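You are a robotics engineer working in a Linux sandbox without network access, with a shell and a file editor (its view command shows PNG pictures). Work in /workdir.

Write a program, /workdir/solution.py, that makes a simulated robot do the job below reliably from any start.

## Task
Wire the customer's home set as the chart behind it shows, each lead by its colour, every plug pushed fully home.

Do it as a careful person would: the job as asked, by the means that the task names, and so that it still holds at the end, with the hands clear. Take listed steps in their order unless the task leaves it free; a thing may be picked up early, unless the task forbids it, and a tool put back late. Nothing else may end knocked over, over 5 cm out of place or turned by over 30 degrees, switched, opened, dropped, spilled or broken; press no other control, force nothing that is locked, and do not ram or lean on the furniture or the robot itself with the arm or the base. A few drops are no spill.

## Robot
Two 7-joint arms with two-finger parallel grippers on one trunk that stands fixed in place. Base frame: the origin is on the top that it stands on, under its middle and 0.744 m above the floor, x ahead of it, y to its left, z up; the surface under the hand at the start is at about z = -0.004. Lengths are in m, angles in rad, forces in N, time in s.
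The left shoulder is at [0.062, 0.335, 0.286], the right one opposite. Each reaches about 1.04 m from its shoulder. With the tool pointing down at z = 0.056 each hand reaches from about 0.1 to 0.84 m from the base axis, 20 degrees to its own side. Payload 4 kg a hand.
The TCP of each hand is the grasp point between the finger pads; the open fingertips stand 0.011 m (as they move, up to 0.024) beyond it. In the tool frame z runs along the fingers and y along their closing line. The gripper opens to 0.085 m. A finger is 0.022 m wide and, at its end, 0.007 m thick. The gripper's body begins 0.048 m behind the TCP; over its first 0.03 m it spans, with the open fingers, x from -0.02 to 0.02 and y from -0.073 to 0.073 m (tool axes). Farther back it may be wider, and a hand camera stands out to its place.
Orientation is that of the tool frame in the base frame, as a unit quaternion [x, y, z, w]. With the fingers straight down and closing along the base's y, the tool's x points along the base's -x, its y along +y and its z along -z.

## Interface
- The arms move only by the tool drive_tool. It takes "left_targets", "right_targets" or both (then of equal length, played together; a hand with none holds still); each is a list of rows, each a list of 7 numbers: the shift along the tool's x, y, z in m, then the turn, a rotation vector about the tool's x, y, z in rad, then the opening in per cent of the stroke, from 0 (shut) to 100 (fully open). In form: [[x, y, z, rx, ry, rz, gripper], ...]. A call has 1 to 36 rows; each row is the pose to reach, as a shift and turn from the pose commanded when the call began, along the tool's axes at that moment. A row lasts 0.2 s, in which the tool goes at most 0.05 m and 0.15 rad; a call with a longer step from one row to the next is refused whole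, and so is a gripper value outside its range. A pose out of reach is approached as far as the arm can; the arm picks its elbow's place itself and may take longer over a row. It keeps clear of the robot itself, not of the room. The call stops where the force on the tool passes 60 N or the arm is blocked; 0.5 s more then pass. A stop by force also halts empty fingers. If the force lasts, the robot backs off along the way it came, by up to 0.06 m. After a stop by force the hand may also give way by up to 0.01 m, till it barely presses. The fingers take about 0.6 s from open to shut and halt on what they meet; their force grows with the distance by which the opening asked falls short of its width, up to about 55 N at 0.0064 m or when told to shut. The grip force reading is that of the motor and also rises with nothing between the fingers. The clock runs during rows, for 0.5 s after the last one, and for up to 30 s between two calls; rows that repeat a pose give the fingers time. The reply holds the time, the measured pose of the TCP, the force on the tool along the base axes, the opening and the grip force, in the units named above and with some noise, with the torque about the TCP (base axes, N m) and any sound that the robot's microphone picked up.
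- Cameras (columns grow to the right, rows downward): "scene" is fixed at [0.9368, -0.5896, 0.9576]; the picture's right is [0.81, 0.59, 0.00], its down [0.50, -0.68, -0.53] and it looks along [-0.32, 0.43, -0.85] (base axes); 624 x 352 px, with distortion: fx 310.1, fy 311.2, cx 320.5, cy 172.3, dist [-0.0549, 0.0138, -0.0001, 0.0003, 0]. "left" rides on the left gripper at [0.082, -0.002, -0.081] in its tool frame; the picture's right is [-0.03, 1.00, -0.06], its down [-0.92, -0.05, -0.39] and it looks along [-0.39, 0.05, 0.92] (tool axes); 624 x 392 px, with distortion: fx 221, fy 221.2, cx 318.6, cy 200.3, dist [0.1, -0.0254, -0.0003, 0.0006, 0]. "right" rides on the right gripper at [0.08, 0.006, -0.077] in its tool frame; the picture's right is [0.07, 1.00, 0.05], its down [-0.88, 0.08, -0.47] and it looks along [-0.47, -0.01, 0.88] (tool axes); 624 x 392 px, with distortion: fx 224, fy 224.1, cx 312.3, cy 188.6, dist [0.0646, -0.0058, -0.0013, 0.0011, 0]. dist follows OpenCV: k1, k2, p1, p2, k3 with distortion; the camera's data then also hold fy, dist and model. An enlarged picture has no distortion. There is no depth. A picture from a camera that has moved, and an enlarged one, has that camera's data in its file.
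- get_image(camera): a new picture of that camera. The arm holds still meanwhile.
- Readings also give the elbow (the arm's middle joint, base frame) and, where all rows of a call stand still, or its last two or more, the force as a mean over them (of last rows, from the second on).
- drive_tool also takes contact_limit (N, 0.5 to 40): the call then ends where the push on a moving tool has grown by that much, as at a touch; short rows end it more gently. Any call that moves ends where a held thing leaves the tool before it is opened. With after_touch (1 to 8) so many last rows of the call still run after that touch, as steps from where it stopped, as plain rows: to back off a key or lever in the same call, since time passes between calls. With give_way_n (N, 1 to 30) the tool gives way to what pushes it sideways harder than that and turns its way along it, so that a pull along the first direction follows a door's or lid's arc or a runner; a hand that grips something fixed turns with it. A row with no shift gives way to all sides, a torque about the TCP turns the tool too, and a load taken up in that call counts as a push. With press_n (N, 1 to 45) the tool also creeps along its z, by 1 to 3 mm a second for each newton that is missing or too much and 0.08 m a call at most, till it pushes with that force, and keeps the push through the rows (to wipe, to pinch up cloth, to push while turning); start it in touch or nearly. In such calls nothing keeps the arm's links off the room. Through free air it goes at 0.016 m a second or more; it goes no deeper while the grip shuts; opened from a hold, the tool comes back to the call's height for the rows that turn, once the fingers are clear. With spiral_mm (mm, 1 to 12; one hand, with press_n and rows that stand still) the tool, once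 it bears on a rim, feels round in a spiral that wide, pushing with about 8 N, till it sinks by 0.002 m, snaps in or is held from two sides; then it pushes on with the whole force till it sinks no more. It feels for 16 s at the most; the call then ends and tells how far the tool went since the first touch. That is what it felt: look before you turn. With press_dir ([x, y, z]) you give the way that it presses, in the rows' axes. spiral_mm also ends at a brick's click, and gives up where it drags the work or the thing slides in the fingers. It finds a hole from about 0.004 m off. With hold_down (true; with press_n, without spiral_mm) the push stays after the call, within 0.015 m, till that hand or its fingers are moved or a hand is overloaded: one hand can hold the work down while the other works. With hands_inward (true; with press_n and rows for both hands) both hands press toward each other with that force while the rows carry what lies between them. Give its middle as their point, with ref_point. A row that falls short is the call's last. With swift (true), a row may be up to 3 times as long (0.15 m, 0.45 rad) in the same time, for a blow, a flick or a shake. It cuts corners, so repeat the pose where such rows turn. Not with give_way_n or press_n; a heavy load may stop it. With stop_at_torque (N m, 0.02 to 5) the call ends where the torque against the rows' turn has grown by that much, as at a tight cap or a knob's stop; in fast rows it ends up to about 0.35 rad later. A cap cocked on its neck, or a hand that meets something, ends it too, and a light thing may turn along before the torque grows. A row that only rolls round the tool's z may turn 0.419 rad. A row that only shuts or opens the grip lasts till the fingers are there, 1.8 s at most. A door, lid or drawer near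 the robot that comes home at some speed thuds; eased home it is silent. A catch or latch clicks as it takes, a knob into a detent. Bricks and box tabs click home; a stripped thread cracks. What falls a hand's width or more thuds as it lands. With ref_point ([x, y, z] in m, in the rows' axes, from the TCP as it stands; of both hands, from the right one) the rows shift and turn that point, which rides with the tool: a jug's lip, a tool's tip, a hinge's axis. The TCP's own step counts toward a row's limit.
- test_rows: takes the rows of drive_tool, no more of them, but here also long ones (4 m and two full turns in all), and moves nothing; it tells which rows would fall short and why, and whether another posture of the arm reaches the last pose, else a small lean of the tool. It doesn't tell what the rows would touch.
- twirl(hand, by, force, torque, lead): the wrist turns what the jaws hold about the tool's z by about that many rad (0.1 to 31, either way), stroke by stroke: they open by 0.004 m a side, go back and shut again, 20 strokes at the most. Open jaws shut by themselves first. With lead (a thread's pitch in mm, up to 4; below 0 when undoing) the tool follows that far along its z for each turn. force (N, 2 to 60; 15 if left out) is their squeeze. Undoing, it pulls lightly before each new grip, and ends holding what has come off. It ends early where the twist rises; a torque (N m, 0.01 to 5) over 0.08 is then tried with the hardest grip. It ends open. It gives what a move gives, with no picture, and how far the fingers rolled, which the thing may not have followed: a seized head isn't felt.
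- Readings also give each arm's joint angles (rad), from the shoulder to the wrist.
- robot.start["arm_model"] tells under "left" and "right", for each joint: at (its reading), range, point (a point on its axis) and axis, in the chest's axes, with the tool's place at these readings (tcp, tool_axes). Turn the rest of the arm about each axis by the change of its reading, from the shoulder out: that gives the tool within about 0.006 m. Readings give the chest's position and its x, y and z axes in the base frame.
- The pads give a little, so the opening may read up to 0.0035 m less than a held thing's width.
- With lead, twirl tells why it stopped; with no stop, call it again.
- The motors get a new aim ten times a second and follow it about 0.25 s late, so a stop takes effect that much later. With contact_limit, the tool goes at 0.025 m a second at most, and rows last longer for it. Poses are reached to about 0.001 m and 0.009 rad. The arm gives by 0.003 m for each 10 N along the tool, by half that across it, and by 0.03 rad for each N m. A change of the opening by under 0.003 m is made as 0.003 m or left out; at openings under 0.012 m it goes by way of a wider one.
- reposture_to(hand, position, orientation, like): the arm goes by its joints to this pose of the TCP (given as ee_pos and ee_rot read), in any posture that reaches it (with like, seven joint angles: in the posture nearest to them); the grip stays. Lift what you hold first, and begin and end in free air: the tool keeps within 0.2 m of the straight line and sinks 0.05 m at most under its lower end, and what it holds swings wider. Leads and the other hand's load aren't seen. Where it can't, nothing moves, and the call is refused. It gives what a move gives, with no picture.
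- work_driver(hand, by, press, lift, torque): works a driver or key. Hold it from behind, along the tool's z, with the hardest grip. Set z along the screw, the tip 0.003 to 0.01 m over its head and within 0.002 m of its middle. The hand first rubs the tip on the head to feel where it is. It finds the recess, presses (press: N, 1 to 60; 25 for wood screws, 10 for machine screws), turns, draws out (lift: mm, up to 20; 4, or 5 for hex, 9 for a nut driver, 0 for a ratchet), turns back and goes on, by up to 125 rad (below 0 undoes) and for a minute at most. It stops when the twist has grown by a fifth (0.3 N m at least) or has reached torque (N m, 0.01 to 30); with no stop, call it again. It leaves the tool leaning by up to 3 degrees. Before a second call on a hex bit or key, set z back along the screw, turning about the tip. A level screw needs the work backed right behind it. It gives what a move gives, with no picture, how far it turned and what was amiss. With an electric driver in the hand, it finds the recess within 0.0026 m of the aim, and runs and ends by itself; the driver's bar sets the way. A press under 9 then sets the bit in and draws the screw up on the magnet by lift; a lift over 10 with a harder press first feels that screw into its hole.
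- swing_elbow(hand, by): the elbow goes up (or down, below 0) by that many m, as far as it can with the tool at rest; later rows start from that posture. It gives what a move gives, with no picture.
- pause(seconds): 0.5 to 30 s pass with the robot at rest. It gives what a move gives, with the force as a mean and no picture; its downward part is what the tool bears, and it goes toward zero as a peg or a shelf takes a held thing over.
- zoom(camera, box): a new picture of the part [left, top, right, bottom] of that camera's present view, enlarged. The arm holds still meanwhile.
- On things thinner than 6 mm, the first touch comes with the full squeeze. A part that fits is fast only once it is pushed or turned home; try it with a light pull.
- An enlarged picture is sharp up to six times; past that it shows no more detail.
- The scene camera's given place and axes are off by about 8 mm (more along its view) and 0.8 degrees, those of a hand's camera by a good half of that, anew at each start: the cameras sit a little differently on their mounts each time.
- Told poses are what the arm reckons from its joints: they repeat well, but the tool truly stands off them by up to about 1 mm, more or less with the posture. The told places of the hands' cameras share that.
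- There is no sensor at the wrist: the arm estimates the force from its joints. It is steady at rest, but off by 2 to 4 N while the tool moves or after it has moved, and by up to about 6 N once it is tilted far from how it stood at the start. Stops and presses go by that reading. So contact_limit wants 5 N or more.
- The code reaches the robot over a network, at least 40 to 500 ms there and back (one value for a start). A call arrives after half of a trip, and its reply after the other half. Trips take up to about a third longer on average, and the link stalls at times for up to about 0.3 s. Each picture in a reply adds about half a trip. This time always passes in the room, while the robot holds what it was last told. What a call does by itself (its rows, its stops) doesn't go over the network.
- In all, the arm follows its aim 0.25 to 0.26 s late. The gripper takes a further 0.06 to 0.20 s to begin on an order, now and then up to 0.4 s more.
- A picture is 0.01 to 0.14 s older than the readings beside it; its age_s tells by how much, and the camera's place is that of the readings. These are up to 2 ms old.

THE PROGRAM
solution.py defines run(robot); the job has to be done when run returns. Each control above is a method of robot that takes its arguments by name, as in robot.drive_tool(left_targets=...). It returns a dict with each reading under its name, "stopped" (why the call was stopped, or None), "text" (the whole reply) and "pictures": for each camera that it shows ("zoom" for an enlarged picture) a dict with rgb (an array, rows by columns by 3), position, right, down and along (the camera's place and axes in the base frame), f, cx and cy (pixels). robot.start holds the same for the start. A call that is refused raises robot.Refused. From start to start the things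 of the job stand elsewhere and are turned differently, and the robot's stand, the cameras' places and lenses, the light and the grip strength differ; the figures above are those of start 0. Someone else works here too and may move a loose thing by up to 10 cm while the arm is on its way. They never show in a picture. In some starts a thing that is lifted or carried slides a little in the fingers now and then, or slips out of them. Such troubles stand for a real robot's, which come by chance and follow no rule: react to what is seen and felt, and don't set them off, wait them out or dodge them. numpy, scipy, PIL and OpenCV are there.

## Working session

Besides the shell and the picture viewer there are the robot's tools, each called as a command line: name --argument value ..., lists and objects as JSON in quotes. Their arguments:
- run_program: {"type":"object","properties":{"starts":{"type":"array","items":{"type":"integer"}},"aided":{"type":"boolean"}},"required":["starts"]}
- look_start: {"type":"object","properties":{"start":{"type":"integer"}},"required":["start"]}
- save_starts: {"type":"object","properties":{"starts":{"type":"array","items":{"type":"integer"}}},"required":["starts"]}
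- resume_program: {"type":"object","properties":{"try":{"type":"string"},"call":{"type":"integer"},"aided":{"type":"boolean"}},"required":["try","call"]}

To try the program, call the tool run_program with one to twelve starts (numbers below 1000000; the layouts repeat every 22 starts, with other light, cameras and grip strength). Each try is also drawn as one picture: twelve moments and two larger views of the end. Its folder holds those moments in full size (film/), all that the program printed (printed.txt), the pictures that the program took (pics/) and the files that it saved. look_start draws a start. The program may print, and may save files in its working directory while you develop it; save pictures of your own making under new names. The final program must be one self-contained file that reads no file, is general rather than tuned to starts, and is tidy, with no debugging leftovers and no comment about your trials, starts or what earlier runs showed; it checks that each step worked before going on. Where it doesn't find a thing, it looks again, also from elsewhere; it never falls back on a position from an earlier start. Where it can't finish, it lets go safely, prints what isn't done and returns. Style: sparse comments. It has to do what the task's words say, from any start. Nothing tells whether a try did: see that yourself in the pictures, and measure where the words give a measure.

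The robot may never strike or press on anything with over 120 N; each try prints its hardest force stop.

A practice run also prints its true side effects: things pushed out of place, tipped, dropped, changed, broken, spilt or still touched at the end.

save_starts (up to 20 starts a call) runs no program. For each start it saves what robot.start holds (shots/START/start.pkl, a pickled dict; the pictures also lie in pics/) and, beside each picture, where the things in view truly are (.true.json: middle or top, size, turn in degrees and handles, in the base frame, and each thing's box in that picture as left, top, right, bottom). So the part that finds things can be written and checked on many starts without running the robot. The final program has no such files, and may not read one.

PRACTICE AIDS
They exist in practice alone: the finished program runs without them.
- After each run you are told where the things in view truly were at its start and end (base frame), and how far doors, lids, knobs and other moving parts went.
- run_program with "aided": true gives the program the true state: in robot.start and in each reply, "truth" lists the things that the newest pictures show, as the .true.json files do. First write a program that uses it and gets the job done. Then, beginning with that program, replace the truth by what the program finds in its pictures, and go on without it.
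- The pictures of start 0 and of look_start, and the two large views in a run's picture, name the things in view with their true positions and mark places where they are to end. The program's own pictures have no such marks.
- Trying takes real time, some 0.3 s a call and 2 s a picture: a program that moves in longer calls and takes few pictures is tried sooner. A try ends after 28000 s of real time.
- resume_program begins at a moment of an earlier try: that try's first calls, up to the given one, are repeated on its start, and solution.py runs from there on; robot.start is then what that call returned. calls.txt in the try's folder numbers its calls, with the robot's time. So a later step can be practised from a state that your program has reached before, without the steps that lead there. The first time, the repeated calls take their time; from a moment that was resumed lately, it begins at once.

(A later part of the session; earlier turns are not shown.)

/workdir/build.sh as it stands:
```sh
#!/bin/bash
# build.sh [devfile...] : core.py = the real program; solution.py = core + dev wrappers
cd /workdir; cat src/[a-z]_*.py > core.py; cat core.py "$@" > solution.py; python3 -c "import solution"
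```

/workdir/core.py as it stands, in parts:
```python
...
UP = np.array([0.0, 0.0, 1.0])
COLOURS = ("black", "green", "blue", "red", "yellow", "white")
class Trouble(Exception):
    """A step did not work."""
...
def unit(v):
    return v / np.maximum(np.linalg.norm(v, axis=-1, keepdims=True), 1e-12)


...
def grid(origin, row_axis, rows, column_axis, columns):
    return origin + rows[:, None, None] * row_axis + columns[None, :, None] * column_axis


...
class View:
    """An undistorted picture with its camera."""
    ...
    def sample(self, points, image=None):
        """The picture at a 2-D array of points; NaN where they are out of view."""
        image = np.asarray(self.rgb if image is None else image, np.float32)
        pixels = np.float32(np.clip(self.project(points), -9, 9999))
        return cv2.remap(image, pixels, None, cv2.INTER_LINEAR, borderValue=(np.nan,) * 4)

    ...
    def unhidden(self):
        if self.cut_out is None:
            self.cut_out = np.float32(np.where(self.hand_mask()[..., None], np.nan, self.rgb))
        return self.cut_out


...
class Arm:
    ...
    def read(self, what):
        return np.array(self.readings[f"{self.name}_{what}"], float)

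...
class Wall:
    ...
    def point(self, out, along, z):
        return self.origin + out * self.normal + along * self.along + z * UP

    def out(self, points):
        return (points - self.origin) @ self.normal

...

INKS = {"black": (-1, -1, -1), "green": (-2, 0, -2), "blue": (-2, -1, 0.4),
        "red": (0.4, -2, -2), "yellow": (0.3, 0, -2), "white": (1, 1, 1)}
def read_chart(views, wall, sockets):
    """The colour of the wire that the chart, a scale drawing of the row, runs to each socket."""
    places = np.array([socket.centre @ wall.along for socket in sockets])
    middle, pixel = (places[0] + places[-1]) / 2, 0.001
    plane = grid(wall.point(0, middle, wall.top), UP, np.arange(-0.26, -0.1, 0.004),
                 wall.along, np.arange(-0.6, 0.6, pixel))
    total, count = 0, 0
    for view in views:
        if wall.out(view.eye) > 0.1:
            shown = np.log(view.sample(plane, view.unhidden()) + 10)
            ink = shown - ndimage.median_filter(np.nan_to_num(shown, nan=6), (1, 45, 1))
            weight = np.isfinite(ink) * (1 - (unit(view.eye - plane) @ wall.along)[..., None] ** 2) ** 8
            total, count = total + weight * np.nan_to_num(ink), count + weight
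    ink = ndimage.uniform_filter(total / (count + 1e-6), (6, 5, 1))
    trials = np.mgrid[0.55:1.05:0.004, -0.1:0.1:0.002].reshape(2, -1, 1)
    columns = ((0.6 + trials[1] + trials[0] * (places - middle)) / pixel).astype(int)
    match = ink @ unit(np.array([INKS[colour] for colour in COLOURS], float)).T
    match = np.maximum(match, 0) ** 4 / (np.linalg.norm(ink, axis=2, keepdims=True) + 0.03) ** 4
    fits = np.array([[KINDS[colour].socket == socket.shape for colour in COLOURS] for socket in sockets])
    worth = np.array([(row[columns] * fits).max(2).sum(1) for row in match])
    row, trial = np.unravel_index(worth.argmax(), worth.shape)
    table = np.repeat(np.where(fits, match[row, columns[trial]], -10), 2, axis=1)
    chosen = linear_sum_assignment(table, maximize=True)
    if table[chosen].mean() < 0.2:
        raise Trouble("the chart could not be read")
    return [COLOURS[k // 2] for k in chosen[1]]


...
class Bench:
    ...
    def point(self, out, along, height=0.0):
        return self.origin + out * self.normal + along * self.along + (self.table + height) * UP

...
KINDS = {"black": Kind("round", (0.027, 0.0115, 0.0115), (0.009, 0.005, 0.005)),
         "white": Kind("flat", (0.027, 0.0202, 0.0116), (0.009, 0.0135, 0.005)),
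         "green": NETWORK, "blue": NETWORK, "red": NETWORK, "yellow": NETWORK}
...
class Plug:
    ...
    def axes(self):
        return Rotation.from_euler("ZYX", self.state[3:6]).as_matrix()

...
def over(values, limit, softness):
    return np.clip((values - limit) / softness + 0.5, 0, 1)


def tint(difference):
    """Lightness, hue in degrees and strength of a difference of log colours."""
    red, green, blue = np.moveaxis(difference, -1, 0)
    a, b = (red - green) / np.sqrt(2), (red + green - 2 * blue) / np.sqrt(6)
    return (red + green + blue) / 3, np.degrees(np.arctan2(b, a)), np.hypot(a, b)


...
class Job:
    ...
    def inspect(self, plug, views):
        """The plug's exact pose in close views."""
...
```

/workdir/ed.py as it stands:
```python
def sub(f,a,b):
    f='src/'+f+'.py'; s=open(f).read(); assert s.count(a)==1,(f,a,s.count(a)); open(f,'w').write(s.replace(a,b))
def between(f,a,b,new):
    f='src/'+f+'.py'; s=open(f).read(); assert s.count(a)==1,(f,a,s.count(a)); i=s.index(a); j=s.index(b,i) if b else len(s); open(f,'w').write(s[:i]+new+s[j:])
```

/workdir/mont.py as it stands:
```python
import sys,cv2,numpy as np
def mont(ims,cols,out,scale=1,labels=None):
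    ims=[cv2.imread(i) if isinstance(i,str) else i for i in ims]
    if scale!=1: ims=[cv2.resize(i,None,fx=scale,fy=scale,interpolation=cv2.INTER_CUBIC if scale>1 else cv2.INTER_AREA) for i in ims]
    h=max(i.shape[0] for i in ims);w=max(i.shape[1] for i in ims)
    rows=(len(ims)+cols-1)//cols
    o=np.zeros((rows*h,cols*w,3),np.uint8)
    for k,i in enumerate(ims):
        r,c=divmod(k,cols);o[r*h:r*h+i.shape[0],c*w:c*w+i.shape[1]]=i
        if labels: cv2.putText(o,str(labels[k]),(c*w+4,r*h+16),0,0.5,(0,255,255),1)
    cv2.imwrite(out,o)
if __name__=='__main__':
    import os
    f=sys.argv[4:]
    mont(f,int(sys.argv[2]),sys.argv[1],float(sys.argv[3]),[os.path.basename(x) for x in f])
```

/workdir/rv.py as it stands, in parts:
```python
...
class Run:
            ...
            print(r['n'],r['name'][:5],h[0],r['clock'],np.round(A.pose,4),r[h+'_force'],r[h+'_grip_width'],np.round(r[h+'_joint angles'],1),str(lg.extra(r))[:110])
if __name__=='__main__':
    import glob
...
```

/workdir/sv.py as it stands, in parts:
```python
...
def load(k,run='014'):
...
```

```bash
cd /workdir; python3 rv.py 019_start22 019_start28 019_start23| cut -c1-200
```

```text
== 019_start22 L0 cpu [208] t [2199.8]  ND white  11. 
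0 n85 miss1 r red(56,405|2) s1.0>4 i1.0 z6 SQ c0.0 t0.08 w13.9 P 5.7/8 3.8/12 3.8/21 -0.3/18* -0.4/26* seat0.9[-0.8,-0.0]
1 n124 miss1 r red(57,464|-36) s1.0>5 i1.0 z7 SQ c0.1 t0.15 w13.9 P 5.6/6 3.7/11 -1.1/12* -1.2/20* seat1.0[-0.9,0.1]
2 n161 miss1 l yellow(51,599|-11) s0.9>6 i0.9 z7 st14(32,463|0) c1.9 t0.08 w13.9
3 n190 miss1 r yellow(40,498|0) s1.0>9 i0.9 z7 SQ c0.1 t0.15 w13.9 P 4.7/6 1.2/8* -0.5/11* seat0.9[-0.8,-0.1]
4 n225 miss1 r yellow(54,499|2) s0.9>6 i0.9 z7 SQ c0.1 t0.15 w13.9 P 6.0/5 4.1/11 0.2/13* -0.5/19* seat0.9[-0.5,0.5]
5 n264 miss1 l white(55,656|44) s1.0>11 i1.0 z7 SQ c0.0 t0.08 w19.7 P 5.9/9 4.0/13 1.1/16 -0.6/23* -0.6/27* seat0.8[-0.5,0.0]
6 n301 miss1 r blue(45,293|-10) s0.8>8 i0.8 z7 SQ c0.0 t0.08 w13.9 P 5.7/6 4.0/10 -0.5/14* -0.6/21* seat0.8[-0.4,0.3]
7 n337 miss1 r blue(41,255|51) s0.7>7!435 i0.6 z7 st14(94,438|5) c2.1 t0.08 w13.9 !! its lead is caught
8 n363 miss1 r blue(59,268|53) s0.7>7 i0.7 z7 SQ c0.6 t0.08 w13.9 P 6.1/7 2.8/10 0.3/17* 0.3/20* seat0.9[-0.6,0.1]
9 n400 miss1 r black(110,5|-32) s0.8>3 i0.8 z6 SQ c0.1 t0.21 w10.8 P 4.1/5 -0.1/10* -0.1/17* seat1.0[-0.6,0.0]
10 n440 miss1 r green(83,122|57) s0.8>2 i0.8 z7 SQ c0.1 t0.15 w13.9 P 6.8/5 3.7/8 0.6/14* 0.7/20* seat0.8[0.1,0.4]
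11 n480 miss1 r black(51,9|57) s1.0>1 i0.9 z6 SQ c0.0 t0.08 w10.8 P 6.5/5 5.3/12 4.5/17 -0.3/18* -0.2/24* seat1.0[-0.7,0.3]
12 n518 miss1 r green(100,76|40) s0.8>0 i0.8 z7 st14(48,12|3) c1.9 t0.35 w13.9
13 n545 miss1 r green(43,15|30) s0.8>0 i0.9 z7 SQ c0.0 t0.08 w13.9 P 6.5/5 5.2/12 1.4/12 -0.2/22* -0.2/24* seat0.9[-0.5,0.5]
14 n583 miss1 l white(2,800|79) s0.0>10!636 !! it is not where it seemed to be
15 n599 miss1 l white(2,800|77) s0.0>10!636 !! it is not where it seemed to be
16 n616 miss1 l white(2,799|80) s0.0>10!636 i0.0 z7 st4(66,635|8) c1.3 t0.00 HAUL43(23,808) h0.06[-0.1,2.5] !! it has moved
17 n635 miss1 l white(2,800|78) s0.0>10!636 !! it is not where it seemed to be
18 n652 miss1 l white(2,800|78) s0.0>10!636 !! it is not where it seemed to be
19 n669 miss1 l white(2,800|79) s0.0>10!636 i0.0 z7 st4(71,632|8) c1.6 t0.00 HAUL66(46,812) h0.05[1.8,-1.2] !! it has moved
20 n688 miss1 l white(2,800|78) s0.0>10!636 !! it is not where it seemed to be
21 n705 miss1 l white(2,800|76) s0.0>10!636 !! it is not where it seemed to be
22 n722 miss1 l white(2,800|78) s0.0>10!636 i0.0 z7 st4(71,635|-67) c1.4 t0.08 HAUL114(87,822) h0.08[-1.0,-0.1] !! it has moved
23 n743 miss1 l white(2,800|79) s0.0>10!636 !! it is not where it seemed to be
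24 n760 miss1 l white(2,800|79) s0.0>10!636 !! it is not where it seemed to be
25 n779 miss1 l white(2,800|78) s0.0>10!636 i0.0 z7 st3(70,632|8) c1.3 t0.00 HAUL83(59,814) h0.05[1.9,0.2] !! it has moved
26 n801 miss1 l white(2,800|78) s0.0>10!636 !! it is not where it seemed to be
27 n818 miss1 l white(2,800|76) s0.0>10!636 !! it is not where it seemed to be
28 n835 miss1 l white(2,800|76) s0.0>10!636 i0.0 z7 st4(58,644|39) c1.1 t0.00 HAUL121(95,825) h0.05[0.3,-0.1] !! it has moved
29 n854 miss1 l white(8,805|11) s0.0>10!636 !! it is not where it seemed to be
30 n871 miss1 l white(2,800|78) s0.0>10!636 !! it is not where it seemed to be
31 n888 miss1 l white(2,800|77) s0.0>10!636 i0.0 z7 st4(71,635|-67) c1.1 t0.08 HAUL56(31,809) h0.08[-1.4,0.4] !! it has moved
32 n909 miss1 l white(2,800|78) s0.0>10!636 !! it is not where it seemed to be
33 n926 miss1 l white(8,805|13) s0.0>10!636 !! it is not where it seemed to be
34 n943 miss1 l white(2,800|76) s0.0>10!636 i0.0 z7 st4(78,647|-63) c1.2 t0.08 HAUL61(38,810) h0.10[-3.2,3.0] !! it has moved
35 n962 miss1 l white(2,800|78) s0.0>10!636 !! it is not where it seemed to be
36 n981 miss1 l white(2,800|76) s0.0>10!636 !! it is not where it seemed to be
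37 n998 miss1 l white(2,800|76) s0.0>10!636 i0.0 z7 st4(79,647|-63) c1.1 t0.08 HAUL139(116,827) h0.08[-1.0,1.1] !! it has moved
38 n1019 miss1 r white(8,805|14) s0.0>10!636 !! the right arm cannot look there
39 n1028 miss1 l white(2,800|78) s0.0>10!636 !! it is not where it seemed to be
40 n1046 miss1 l white(2,800|80) s0.0>10!636 i0.0 z7 st3(70,649|-65) c1.1 t0.08 HAUL128(101,826) h0.09[-1.2,1.7] !! it has moved
41 n1065 miss1 l white(2,800|78) s0.0>10!636 !! it is not where it seemed to be
42 n1082 miss1 l white(2,800|79) s0.0>10!636 !! it is not where it seemed to be
43 n1099 miss1 l white(2,800|78) s0.0>10!636 i0.0 z7 st3(72,635|-67) c1.2 t0.35 HAUL93(66,816) h0.10[-2.8,2.7] !! it has moved
44 n1122 miss1 r white(2,800|78) s0.0>10!636 !! the right arm cannot look there
== 019_start28 L6 cpu [216] t [2121.5] gre0:22 gre2:22 whi10:22 whi11:22 yel9:22 blu8:22 yel5:22 red4:22 bla3:22 bla1:22 blu7:22 red6:16 
0 n83 l yellow(156,560|37) s0.9>5!371 i0.9 z6 st14(66,402|4) c1.9 t0.47 w13.9
2 n148 r green(146,220|-76) s0.9>2!175 i0.9 z7 st14(65,176|-7) c2.3 t0.27 w14.5
6 n285 l yellow(96,554|-34) s0.9>9 i0.9 z7 st4(27,575|-2) c2.2 t0.35 w6.8
8 n352 r blue(39,296|-2) s0.9>8 i0.9 z7 st14(48,352|0) c1.8 t0.08 w13.6
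9 n378 l red(105,462|-48) s0.9>4!292 i1.0 z7 st14(41,445|-4) c1.8 t0.35 w13.6
10 n406 r yellow(30,384|60) s0.9>5!391 i1.0 z7 st14(85,395|5) c2.8 t0.15 w13.9
14 n548 l red(30,533|-61) s0.9>6!395 i1.0 z7 st4(61,398|-6) c2.9 t0.08 w2.7 !! its lead is caught
16 n609 r black(19,43|12) s0.8>1!103 i0.8 z7 st11(62,102|1) c1.7 t0.10 w10.9
19 n712 l red(27,509|-54) s0.9>6!375 i0.6 z7 st14(48,376|-27) c2.4 t0.13 w14.8 !! its lead is caught
20 n737 l red(27,500|-42) s0.9>6!375 i0.5 z7 st14(73,386|-4) c1.6 t0.08 w13.9 !! its lead is caught
21 n763 l red(29,502|-47) s0.7>6!375 i0.7 z8 st4(55,458|-59) c1.4 t0.35 HAUL33(67,461) w3.2
22 n793 l red(46,438|-64) s0.8>6!375 i1.0 z20 st14(50,378|-27) c1.8 t0.08 CAUGHT[ 1.5 -1.4 -2.6] w2.0 !! its lead is caught
24 n851 FINAL min0.55 gap-0.7,0.6
== 019_start23 L1 cpu [276] t [2294.1] whi11:22 yel9:16 bla1:16 gre2:16 gre0:16 red4:22 yel6:22 red5:22 blu8:22 blu7:22 
0 n88 l white(194,750|-23) s1.0>11!733 i1.0 z6 st20(72,735|-2) c1.9 t0.55 w20.7
1 n121 l yellow(109,643|-27) s0.9>9 i0.9 z7 st14(38,589|-4) c2.2 t0.37 w15.3
2 n150 l red(95,475|-18) s0.9>4!315 i1.0 z6 st14(61,416|-1) c1.7 t0.35 w14.7
4 n221 l white(132,661|18) s1.0>10!637 i1.0 z6 st20(72,639|1) c1.9 t0.45 w20.7
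5 n250 l white(66,638|15) s0.9>10 i0.9 z6 SQ c0.0 t0.08 w20.4 P 6.6/7 5.2/12 5.0/19 -0.2/20* -0.1/29* seat0.8[-0.3,-0.1]
8 n363 r blue(87,266|29) s0.9>7!326 i0.8 z6 st14(64,329|2) c1.6 t0.21 w14.7
9 n390 r black(107,150|-9) s0.6>3!230 i0.5 z5 st11(62,238|5) c2.6 t0.68 h0.47[0.4,0.7] w2.4
10 n422 r green(34,264|-49) s0.8>0!39 i0.8 z15 st14(62,143|-4) c1.6 t0.00 w14.7
11 n452 r black(75,190|-16) s0.8>3 i0.8 z5 SQ c0.1 t0.15 w11.7 P 6.4/11 5.1/16 4.0/20 -0.2/22* -0.2/28* seat0.6[-0.5,0.2]
15 n600 l yellow(157,534|4) s0.8>6!375 i0.9 z6 st14(68,408|0) c1.8 t0.55 w14.7
16 n629 l red(80,491|-60) s0.9>5!348 i1.0 z6 st14(64,453|-5) c1.7 t0.35 w14.7
17 n667 r blue(42,288|-23) s0.8>8 i0.7 z6 st3(35,372|-11) c2.1 t0.15 w2.1 !! its lead is caught
18 n693 r blue(37,266|-6) s0.7>8 i0.4 z6 st3(38,374|-2) c2.1 t0.08 w1.2 !! its lead is caught
19 n721 l red(64,453|-34) s0.9>5 i1.0 z6 st14(34,493|-3) c1.6 t0.21 w14.7
20 n750 r yellow(95,418|15) s0.9>6!435 i0.9 z6 st14(34,435|7) c1.7 t0.35 w14.7
22 n815 l red(31,491|-38) s0.9>5!328 i1.0 z6 st14(64,434|-3) c2.0 t0.15 w14.7
23 n846 r blue(36,249|13) s0.9>8 i0.5 z6 st3(28,332|14) c2.3 t0.21 w2.4
24 n872 r blue(27,318|12) s0.9>8 i0.8 z6 st14(31,483|1) c0.9 t0.08 w14.7
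25 n902 l red(29,440|-25) s0.9>5!328 i1.0 z6 st14(60,430|-2) c1.9 t0.15 w14.7
28 n1006 r blue(36,258|18) s0.7>7 i0.5 z6 st14(39,417|1) c1.5 t0.08 h0.41[-0.6,-0.0] w14.7 !! its lead is caught
29 n1032 r blue(51,252|35) s0.8>7 i0.7 z6 st3(38,421|3) c2.6 t0.15 w6.3 !! the right arm was stopped: stopped in row 3 (right hand): th
30 n1059 r blue(60,243|46) s0.7>7 i0.8 z8 st14(31,425|4) c1.7 t0.25 w14.7
31 n1091 r blue(26,424|-17) s0.8>7!442 i0.9 z8 st14(59,448|-7) c1.9 t0.15 w14.7
32 n1119 l blue(41,453|-35) s0.9>7!442 i0.9 z8 st14(58,424|-17) c1.1 t0.21 w14.7
34 n1178 FINAL min0.49 gap-1.0,0.9
```

```bash
cd /workdir && python3 - <<'E'
from rv import *
R=Run('019_start28'); w=R.wall; b=R.bench; print([s.colour for s in b.sockets])
mid=(b.sockets[0].centre+b.sockets[-1].centre)@w.along/2
G=grid(w.point(0,mid,w.top),UP,np.arange(0,-0.4,-0.001),w.along,np.arange(-0.5,0.5,0.001))
ims=[np.uint8(np.nan_to_num(v.sample(G,v.unhidden())))[...,::-1].copy() for v in R.views[:14] if w.out(v.eye)>0.1]
mont(ims,3,'v/a.png',0.55)
E
```

```text
['green', 'black', 'green', 'black', 'red', 'yellow', 'red', 'blue', 'blue', 'yellow', 'white', 'white']
```

View /workdir/v/a.png

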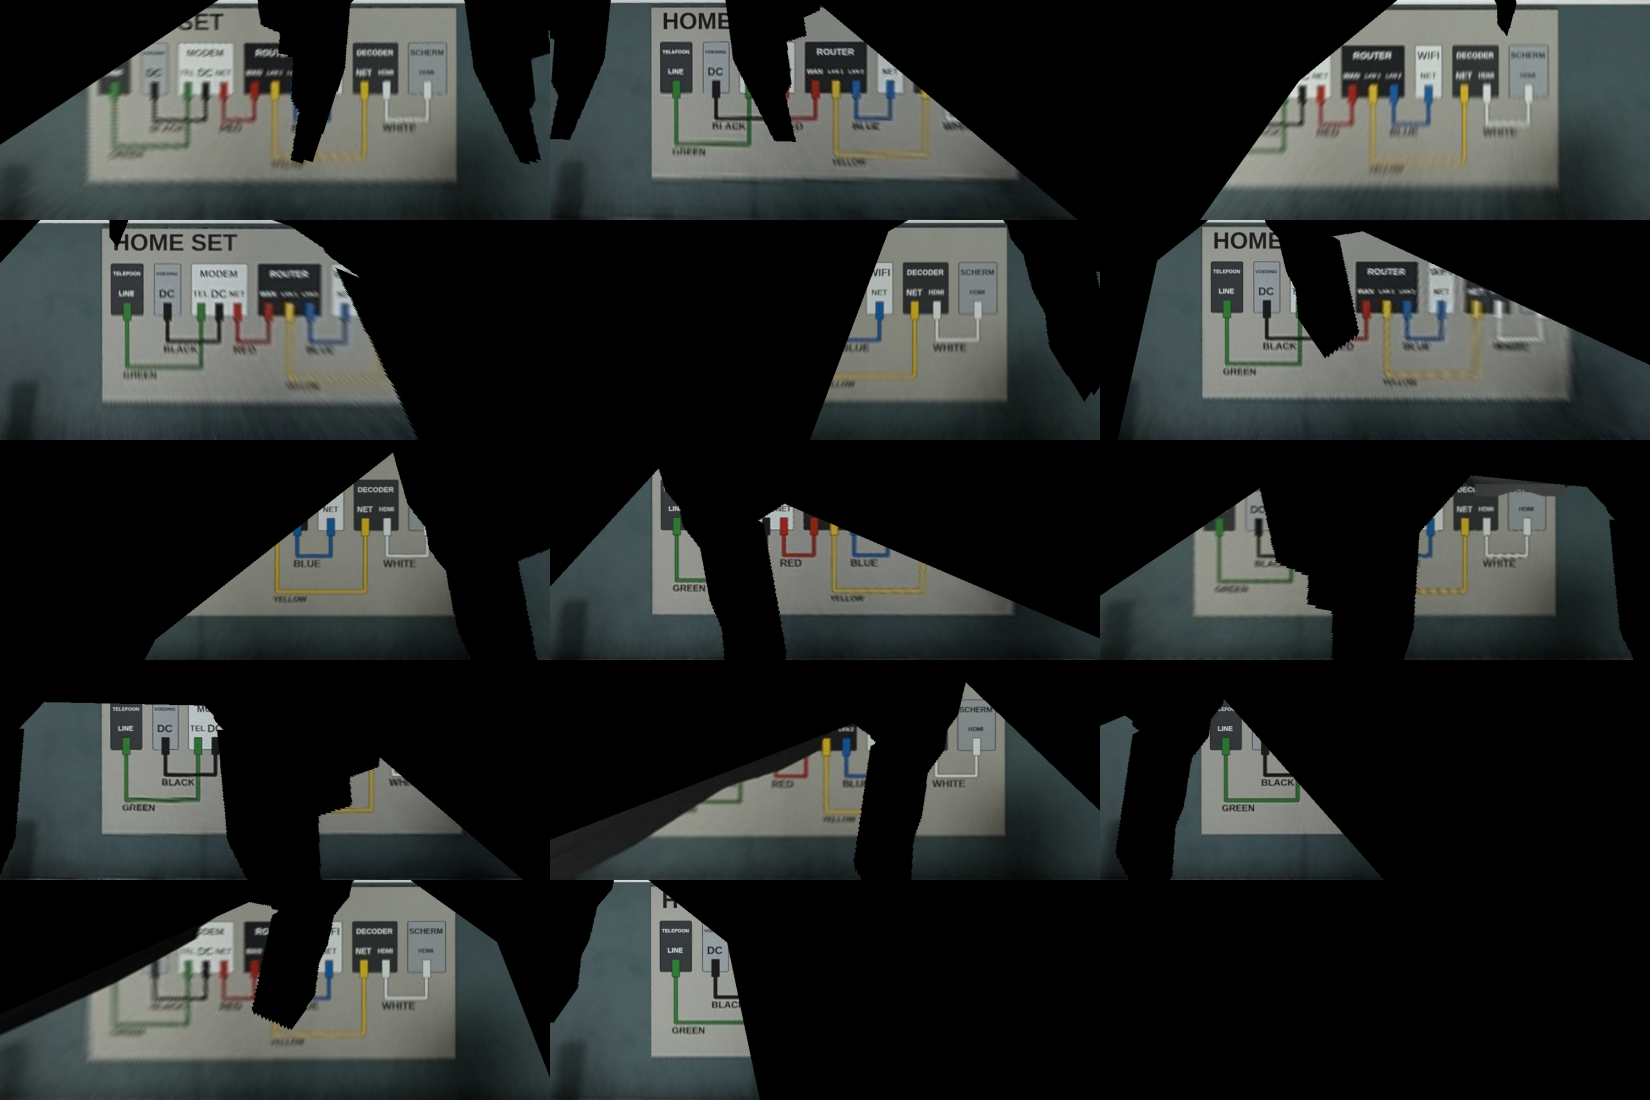

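```bash
cd /workdir && cat > t27.py <<'E'
# chart reader on all logged runs
from rv import *
import glob,pickle,os,inspect
def highs():
    D=pickle.load(open('v/high.pkl','rb')) if os.path.exists('v/high.pkl') else {}
    for n in sorted(glob.glob('runs/01[89]_*')+glob.glob('runs/0[2-9]?_*')):
        if n[5:] not in D:
            R=Run(n[5:]); D[n[5:]]=R.bench and ([View(dict(rgb=v.rgb,f=v.f,cx=v.centre[0]+.5,cy=v.centre[1]+.5,position=v.eye,right=v.axes[:,0],down=v.axes[:,1],along=v.axes[:,2]),np.zeros(6),v.hand,v.opening) for v in R.views[:14]],R.wall,R.bench)
    pickle.dump(D,open('v/high.pkl','wb')); return {k:v for k,v in D.items() if v}
if __name__=='__main__':
    src=inspect.getsource(core.read_chart).replace('    if table[chosen]','    globals().update(LOC=locals())\n    if table[chosen]'); exec(src,core.__dict__); ims=[]
    for n,(V,w,b) in highs().items():
        try: r=''.join(c[0] if c!='black' else 'k' for c in core.read_chart(V,w,b.sockets))
        except Trouble as e: r='fail'
        L=core.LOC; print(n[-2:],'ok' if r=='gkgkrrybbyww' else r,L['row'],L['trials'][:,L['trial'],0],np.round(L['table'][L['chosen']],1))
        ims.append(cv2.resize(np.uint8(np.clip(160*np.exp(L['ink'][::-1,150:1050,::-1]),0,255)),(900,100)))
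    mont(ims[-12:],2,'v/a.png')
E
python3 t27.py
```

```text
11 ok 23 [0.746 0.002] [0.7 0.9 0.6 0.8 0.6 0.4 0.  0.4 0.4 0.  0.4 0. ]
15 ok 21 [0.742 0.002] [0.8 0.9 0.7 0.9 0.8 0.8 0.3 0.6 0.6 0.3 0.4 0.5]
20 ok 21 [0.746 0.002] [0.8 0.9 0.7 0.9 0.6 0.6 0.2 0.6 0.6 0.2 0.4 0.3]
21 ok 22 [0.742 0.002] [0.8 0.9 0.7 0.9 0.7 0.7 0.1 0.6 0.5 0.1 0.4 0.4]
t3 ok 21 [0.742 0.002] [0.8 0.9 0.7 0.9 0.8 0.8 0.4 0.6 0.6 0.4 0.5 0.5]
t5 ok 25 [0.734 0.006] [0.4 0.9 0.7 0.9 0.7 0.  0.4 0.7 0.7 0.  0.8 0.6]
t8 ok 23 [0.742 0.   ] [0.7 0.9 0.7 0.9 0.7 0.7 0.  0.4 0.6 0.  0.6 0.5]
22 ok 20 [0.746 0.002] [0.7 0.9 0.7 0.9 0.7 0.6 0.3 0.7 0.7 0.3 0.4 0.5]
23 ok 21 [0.746 0.002] [0.8 0.9 0.8 0.9 0.7 0.7 0.4 0.7 0.8 0.2 0.5 0.5]
24 ok 21 [0.742 0.002] [0.7 0.9 0.6 0.9 0.7 0.8 0.4 0.7 0.7 0.3 0.5 0.4]
25 ok 21 [0.742 0.002] [0.8 0.9 0.8 0.9 0.8 0.8 0.5 0.6 0.6 0.2 0.6 0.5]
28 gkgkryrbbyww 24 [0.73  0.004] [0.7 0.9 0.8 0.9 0.5 0.  0.5 0.8 0.8 0.1 0.9 0.7]
29 ok 21 [0.742 0.002] [0.7 0.9 0.7 0.9 0.7 0.7 0.3 0.7 0.7 0.3 0.5 0.5]
31 ok 21 [0.742 0.002] [0.8 0.9 0.8 0.9 0.8 0.5 0.3 0.7 0.8 0.5 0.7 0.6]
32 ok 20 [0.75  0.002] [0.7 0.9 0.6 0.9 0.7 0.7 0.2 0.7 0.7 0.2 0.5 0.4]
37 ok 21 [0.738 0.002] [0.8 0.9 0.8 0.9 0.9 0.9 0.5 0.7 0.7 0.4 0.3 0.5]
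42 ok 21 [0.742 0.002] [0.7 0.9 0.7 0.9 0.7 0.6 0.2 0.7 0.7 0.2 0.4 0.4]
43 ok 22 [0.746 0.   ] [0.9 0.9 0.8 0.9 0.9 0.9 0.6 0.8 0.8 0.7 0.5 0.7]
```

View /workdir/v/a.png

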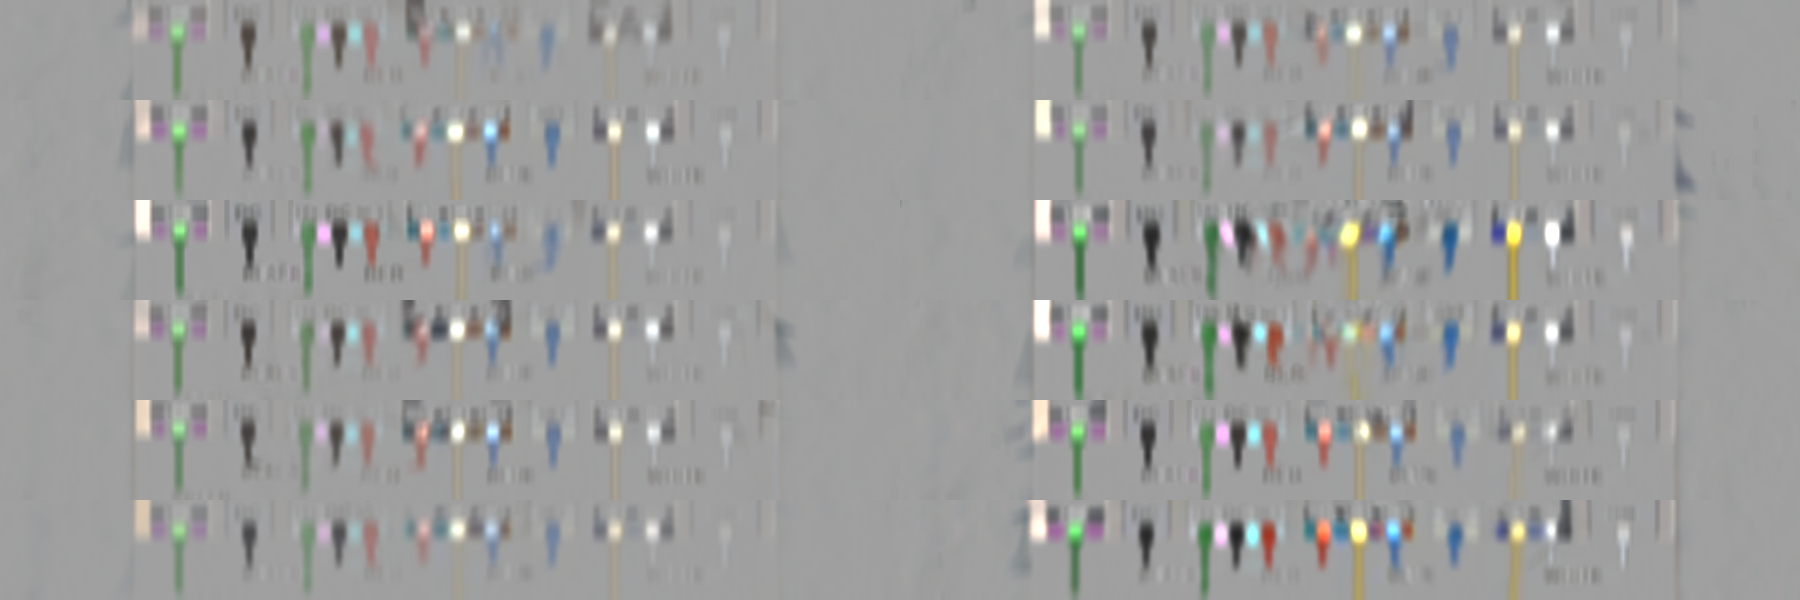

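```bash
cd /workdir && python3 - <<'E'
from ed import *
between('d_wall','INKS = {',None,'''HUES = {"red": 28, "yellow": 80, "green": 142, "blue": -110}


def read_chart(views, wall, sockets):
    """The colour of the wire that the chart, a scale drawing of the row, runs to each socket."""
    places = np.array([socket.centre @ wall.along for socket in sockets])
    middle, pixel = (places[0] + places[-1]) / 2, 0.001
    plane = grid(wall.point(0, middle, wall.top), UP, np.arange(-0.26, -0.1, 0.004),
                 wall.along, np.arange(-0.6, 0.6, pixel))
    total, count = 0, 0
    for view in views:
        if wall.out(view.eye) > 0.1:
            shown = np.log(view.sample(plane, view.unhidden()) + 10)
            ink = shown - np.nanmedian(np.vstack([shown[:, 300:900].reshape(-1, 3), np.ones(3)]), 0)
            weight = np.isfinite(ink) * (unit(view.eye - plane) @ wall.normal)[..., None] ** 8
            total, count = total + weight * np.nan_to_num(ink), count + weight
    ink = ndimage.uniform_filter(total / (count + 1e-9), (6, 5, 1))
    light, hue, strength = tint(ink - ndimage.median_filter(ink, (1, 45, 1)))
    match = {colour: over(strength, 0.15, 0.3) * np.exp(4 * np.cos(np.radians(hue - HUES[colour])) - 4)
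             for colour in HUES} | {"black": over(-light, 0.2, 0.4), "white": over(light, 0, 0.2)}
    match = np.dstack([match[colour] for colour in COLOURS])
    trials = np.mgrid[0.55:1.05:0.004, -0.1:0.1:0.002].reshape(2, -1, 1)
    columns = ((0.6 + trials[1] + trials[0] * (places - middle)) / pixel).astype(int)
    fits = np.array([[KINDS[colour].socket == socket.shape for colour in COLOURS] for socket in sockets])
    worth = np.array([(row[columns] * fits).max(2).sum(1) for row in match])
    row, trial = np.unravel_index(worth.argmax(), worth.shape)
    table = match[row, columns[trial]] * fits
    colours = [COLOURS[k] for k in table.argmax(1)]
    if sorted(colours) != sorted(2 * COLOURS) or table.max(1).min() < 0.3:
        raise Trouble("the chart could not be read")
    return colours


''')
s=open('t27.py').read().replace("'    if table[chosen]','    globals().update(LOC=locals())\\n    if table[chosen]'","'    if sorted(col','    globals().update(LOC=locals())\\n    if sorted(col'").replace("np.round(L['table'][L['chosen']],1)","'%.2f'%L['table'].max(1).min(),np.round(L['hue'][L['row'],L['columns'][L['trial']]][[0,2,4,5,6,9,7,8]]).astype(int)")
open('t27.py','w').write(s)
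E
./build.sh devlog.py; python3 t27.py
```

```text
11 fail 25 [0.746 0.002] 0.00 [ 149  134   30   27  165 -168 -110 -100]
15 fail 24 [0.75  0.002] 0.19 [ 146  145   34   35   84   82 -120 -117]
20 fail 26 [0.75  0.002] 0.26 [ 141  149   34   37   92   78 -124 -114]
21 fail 25 [0.746 0.002] 0.11 [ 143  146   30   31   87   68 -121 -118]
t3 ok 24 [0.75  0.002] 0.44 [ 151  151   43   46   89   82 -117 -113]
t5 fail 25 [0.742 0.004] 0.00 [ 149  153   40   40   88   82 -120 -116]
t8 fail 25 [0.742 0.002] 0.09 [ 144  142   30   26  100   81 -125 -118]
22 fail 25 [0.746 0.002] 0.25 [ 151  151   40   20   85   80 -123 -115]
23 ok 22 [0.746 0.   ] 0.32 [ 145  144   33   34   72   73 -120 -120]
24 fail 26 [0.746 0.002] 0.15 [ 147  151   36   46  104   82 -125 -116]
25 ok 26 [0.746 0.002] 0.35 [ 147  150   40   36   88   78 -116 -118]
28 ok 28 [0.738 0.004] 0.33 [ 148  157   40   47   79   83 -129 -128]
29 fail 25 [0.746 0.002] 0.29 [ 145  142   35   34   78   79 -122 -120]
31 fail 26 [0.738 0.002] 0.29 [ 154  154   41   35   84   82 -115 -126]
32 ok 18 [0.746 0.002] 0.34 [ 151  146   38   38   75   73 -114 -114]
37 ok 23 [0.746 0.002] 0.44 [ 148  148   36   37   76   79 -118 -118]
42 fail 25 [0.742 0.002] 0.26 [ 144  151   34   35   85   73 -118 -116]
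43 ok 17 [0.746 0.   ] 0.84 [ 154  154   37   39   80   79 -118 -118]
```

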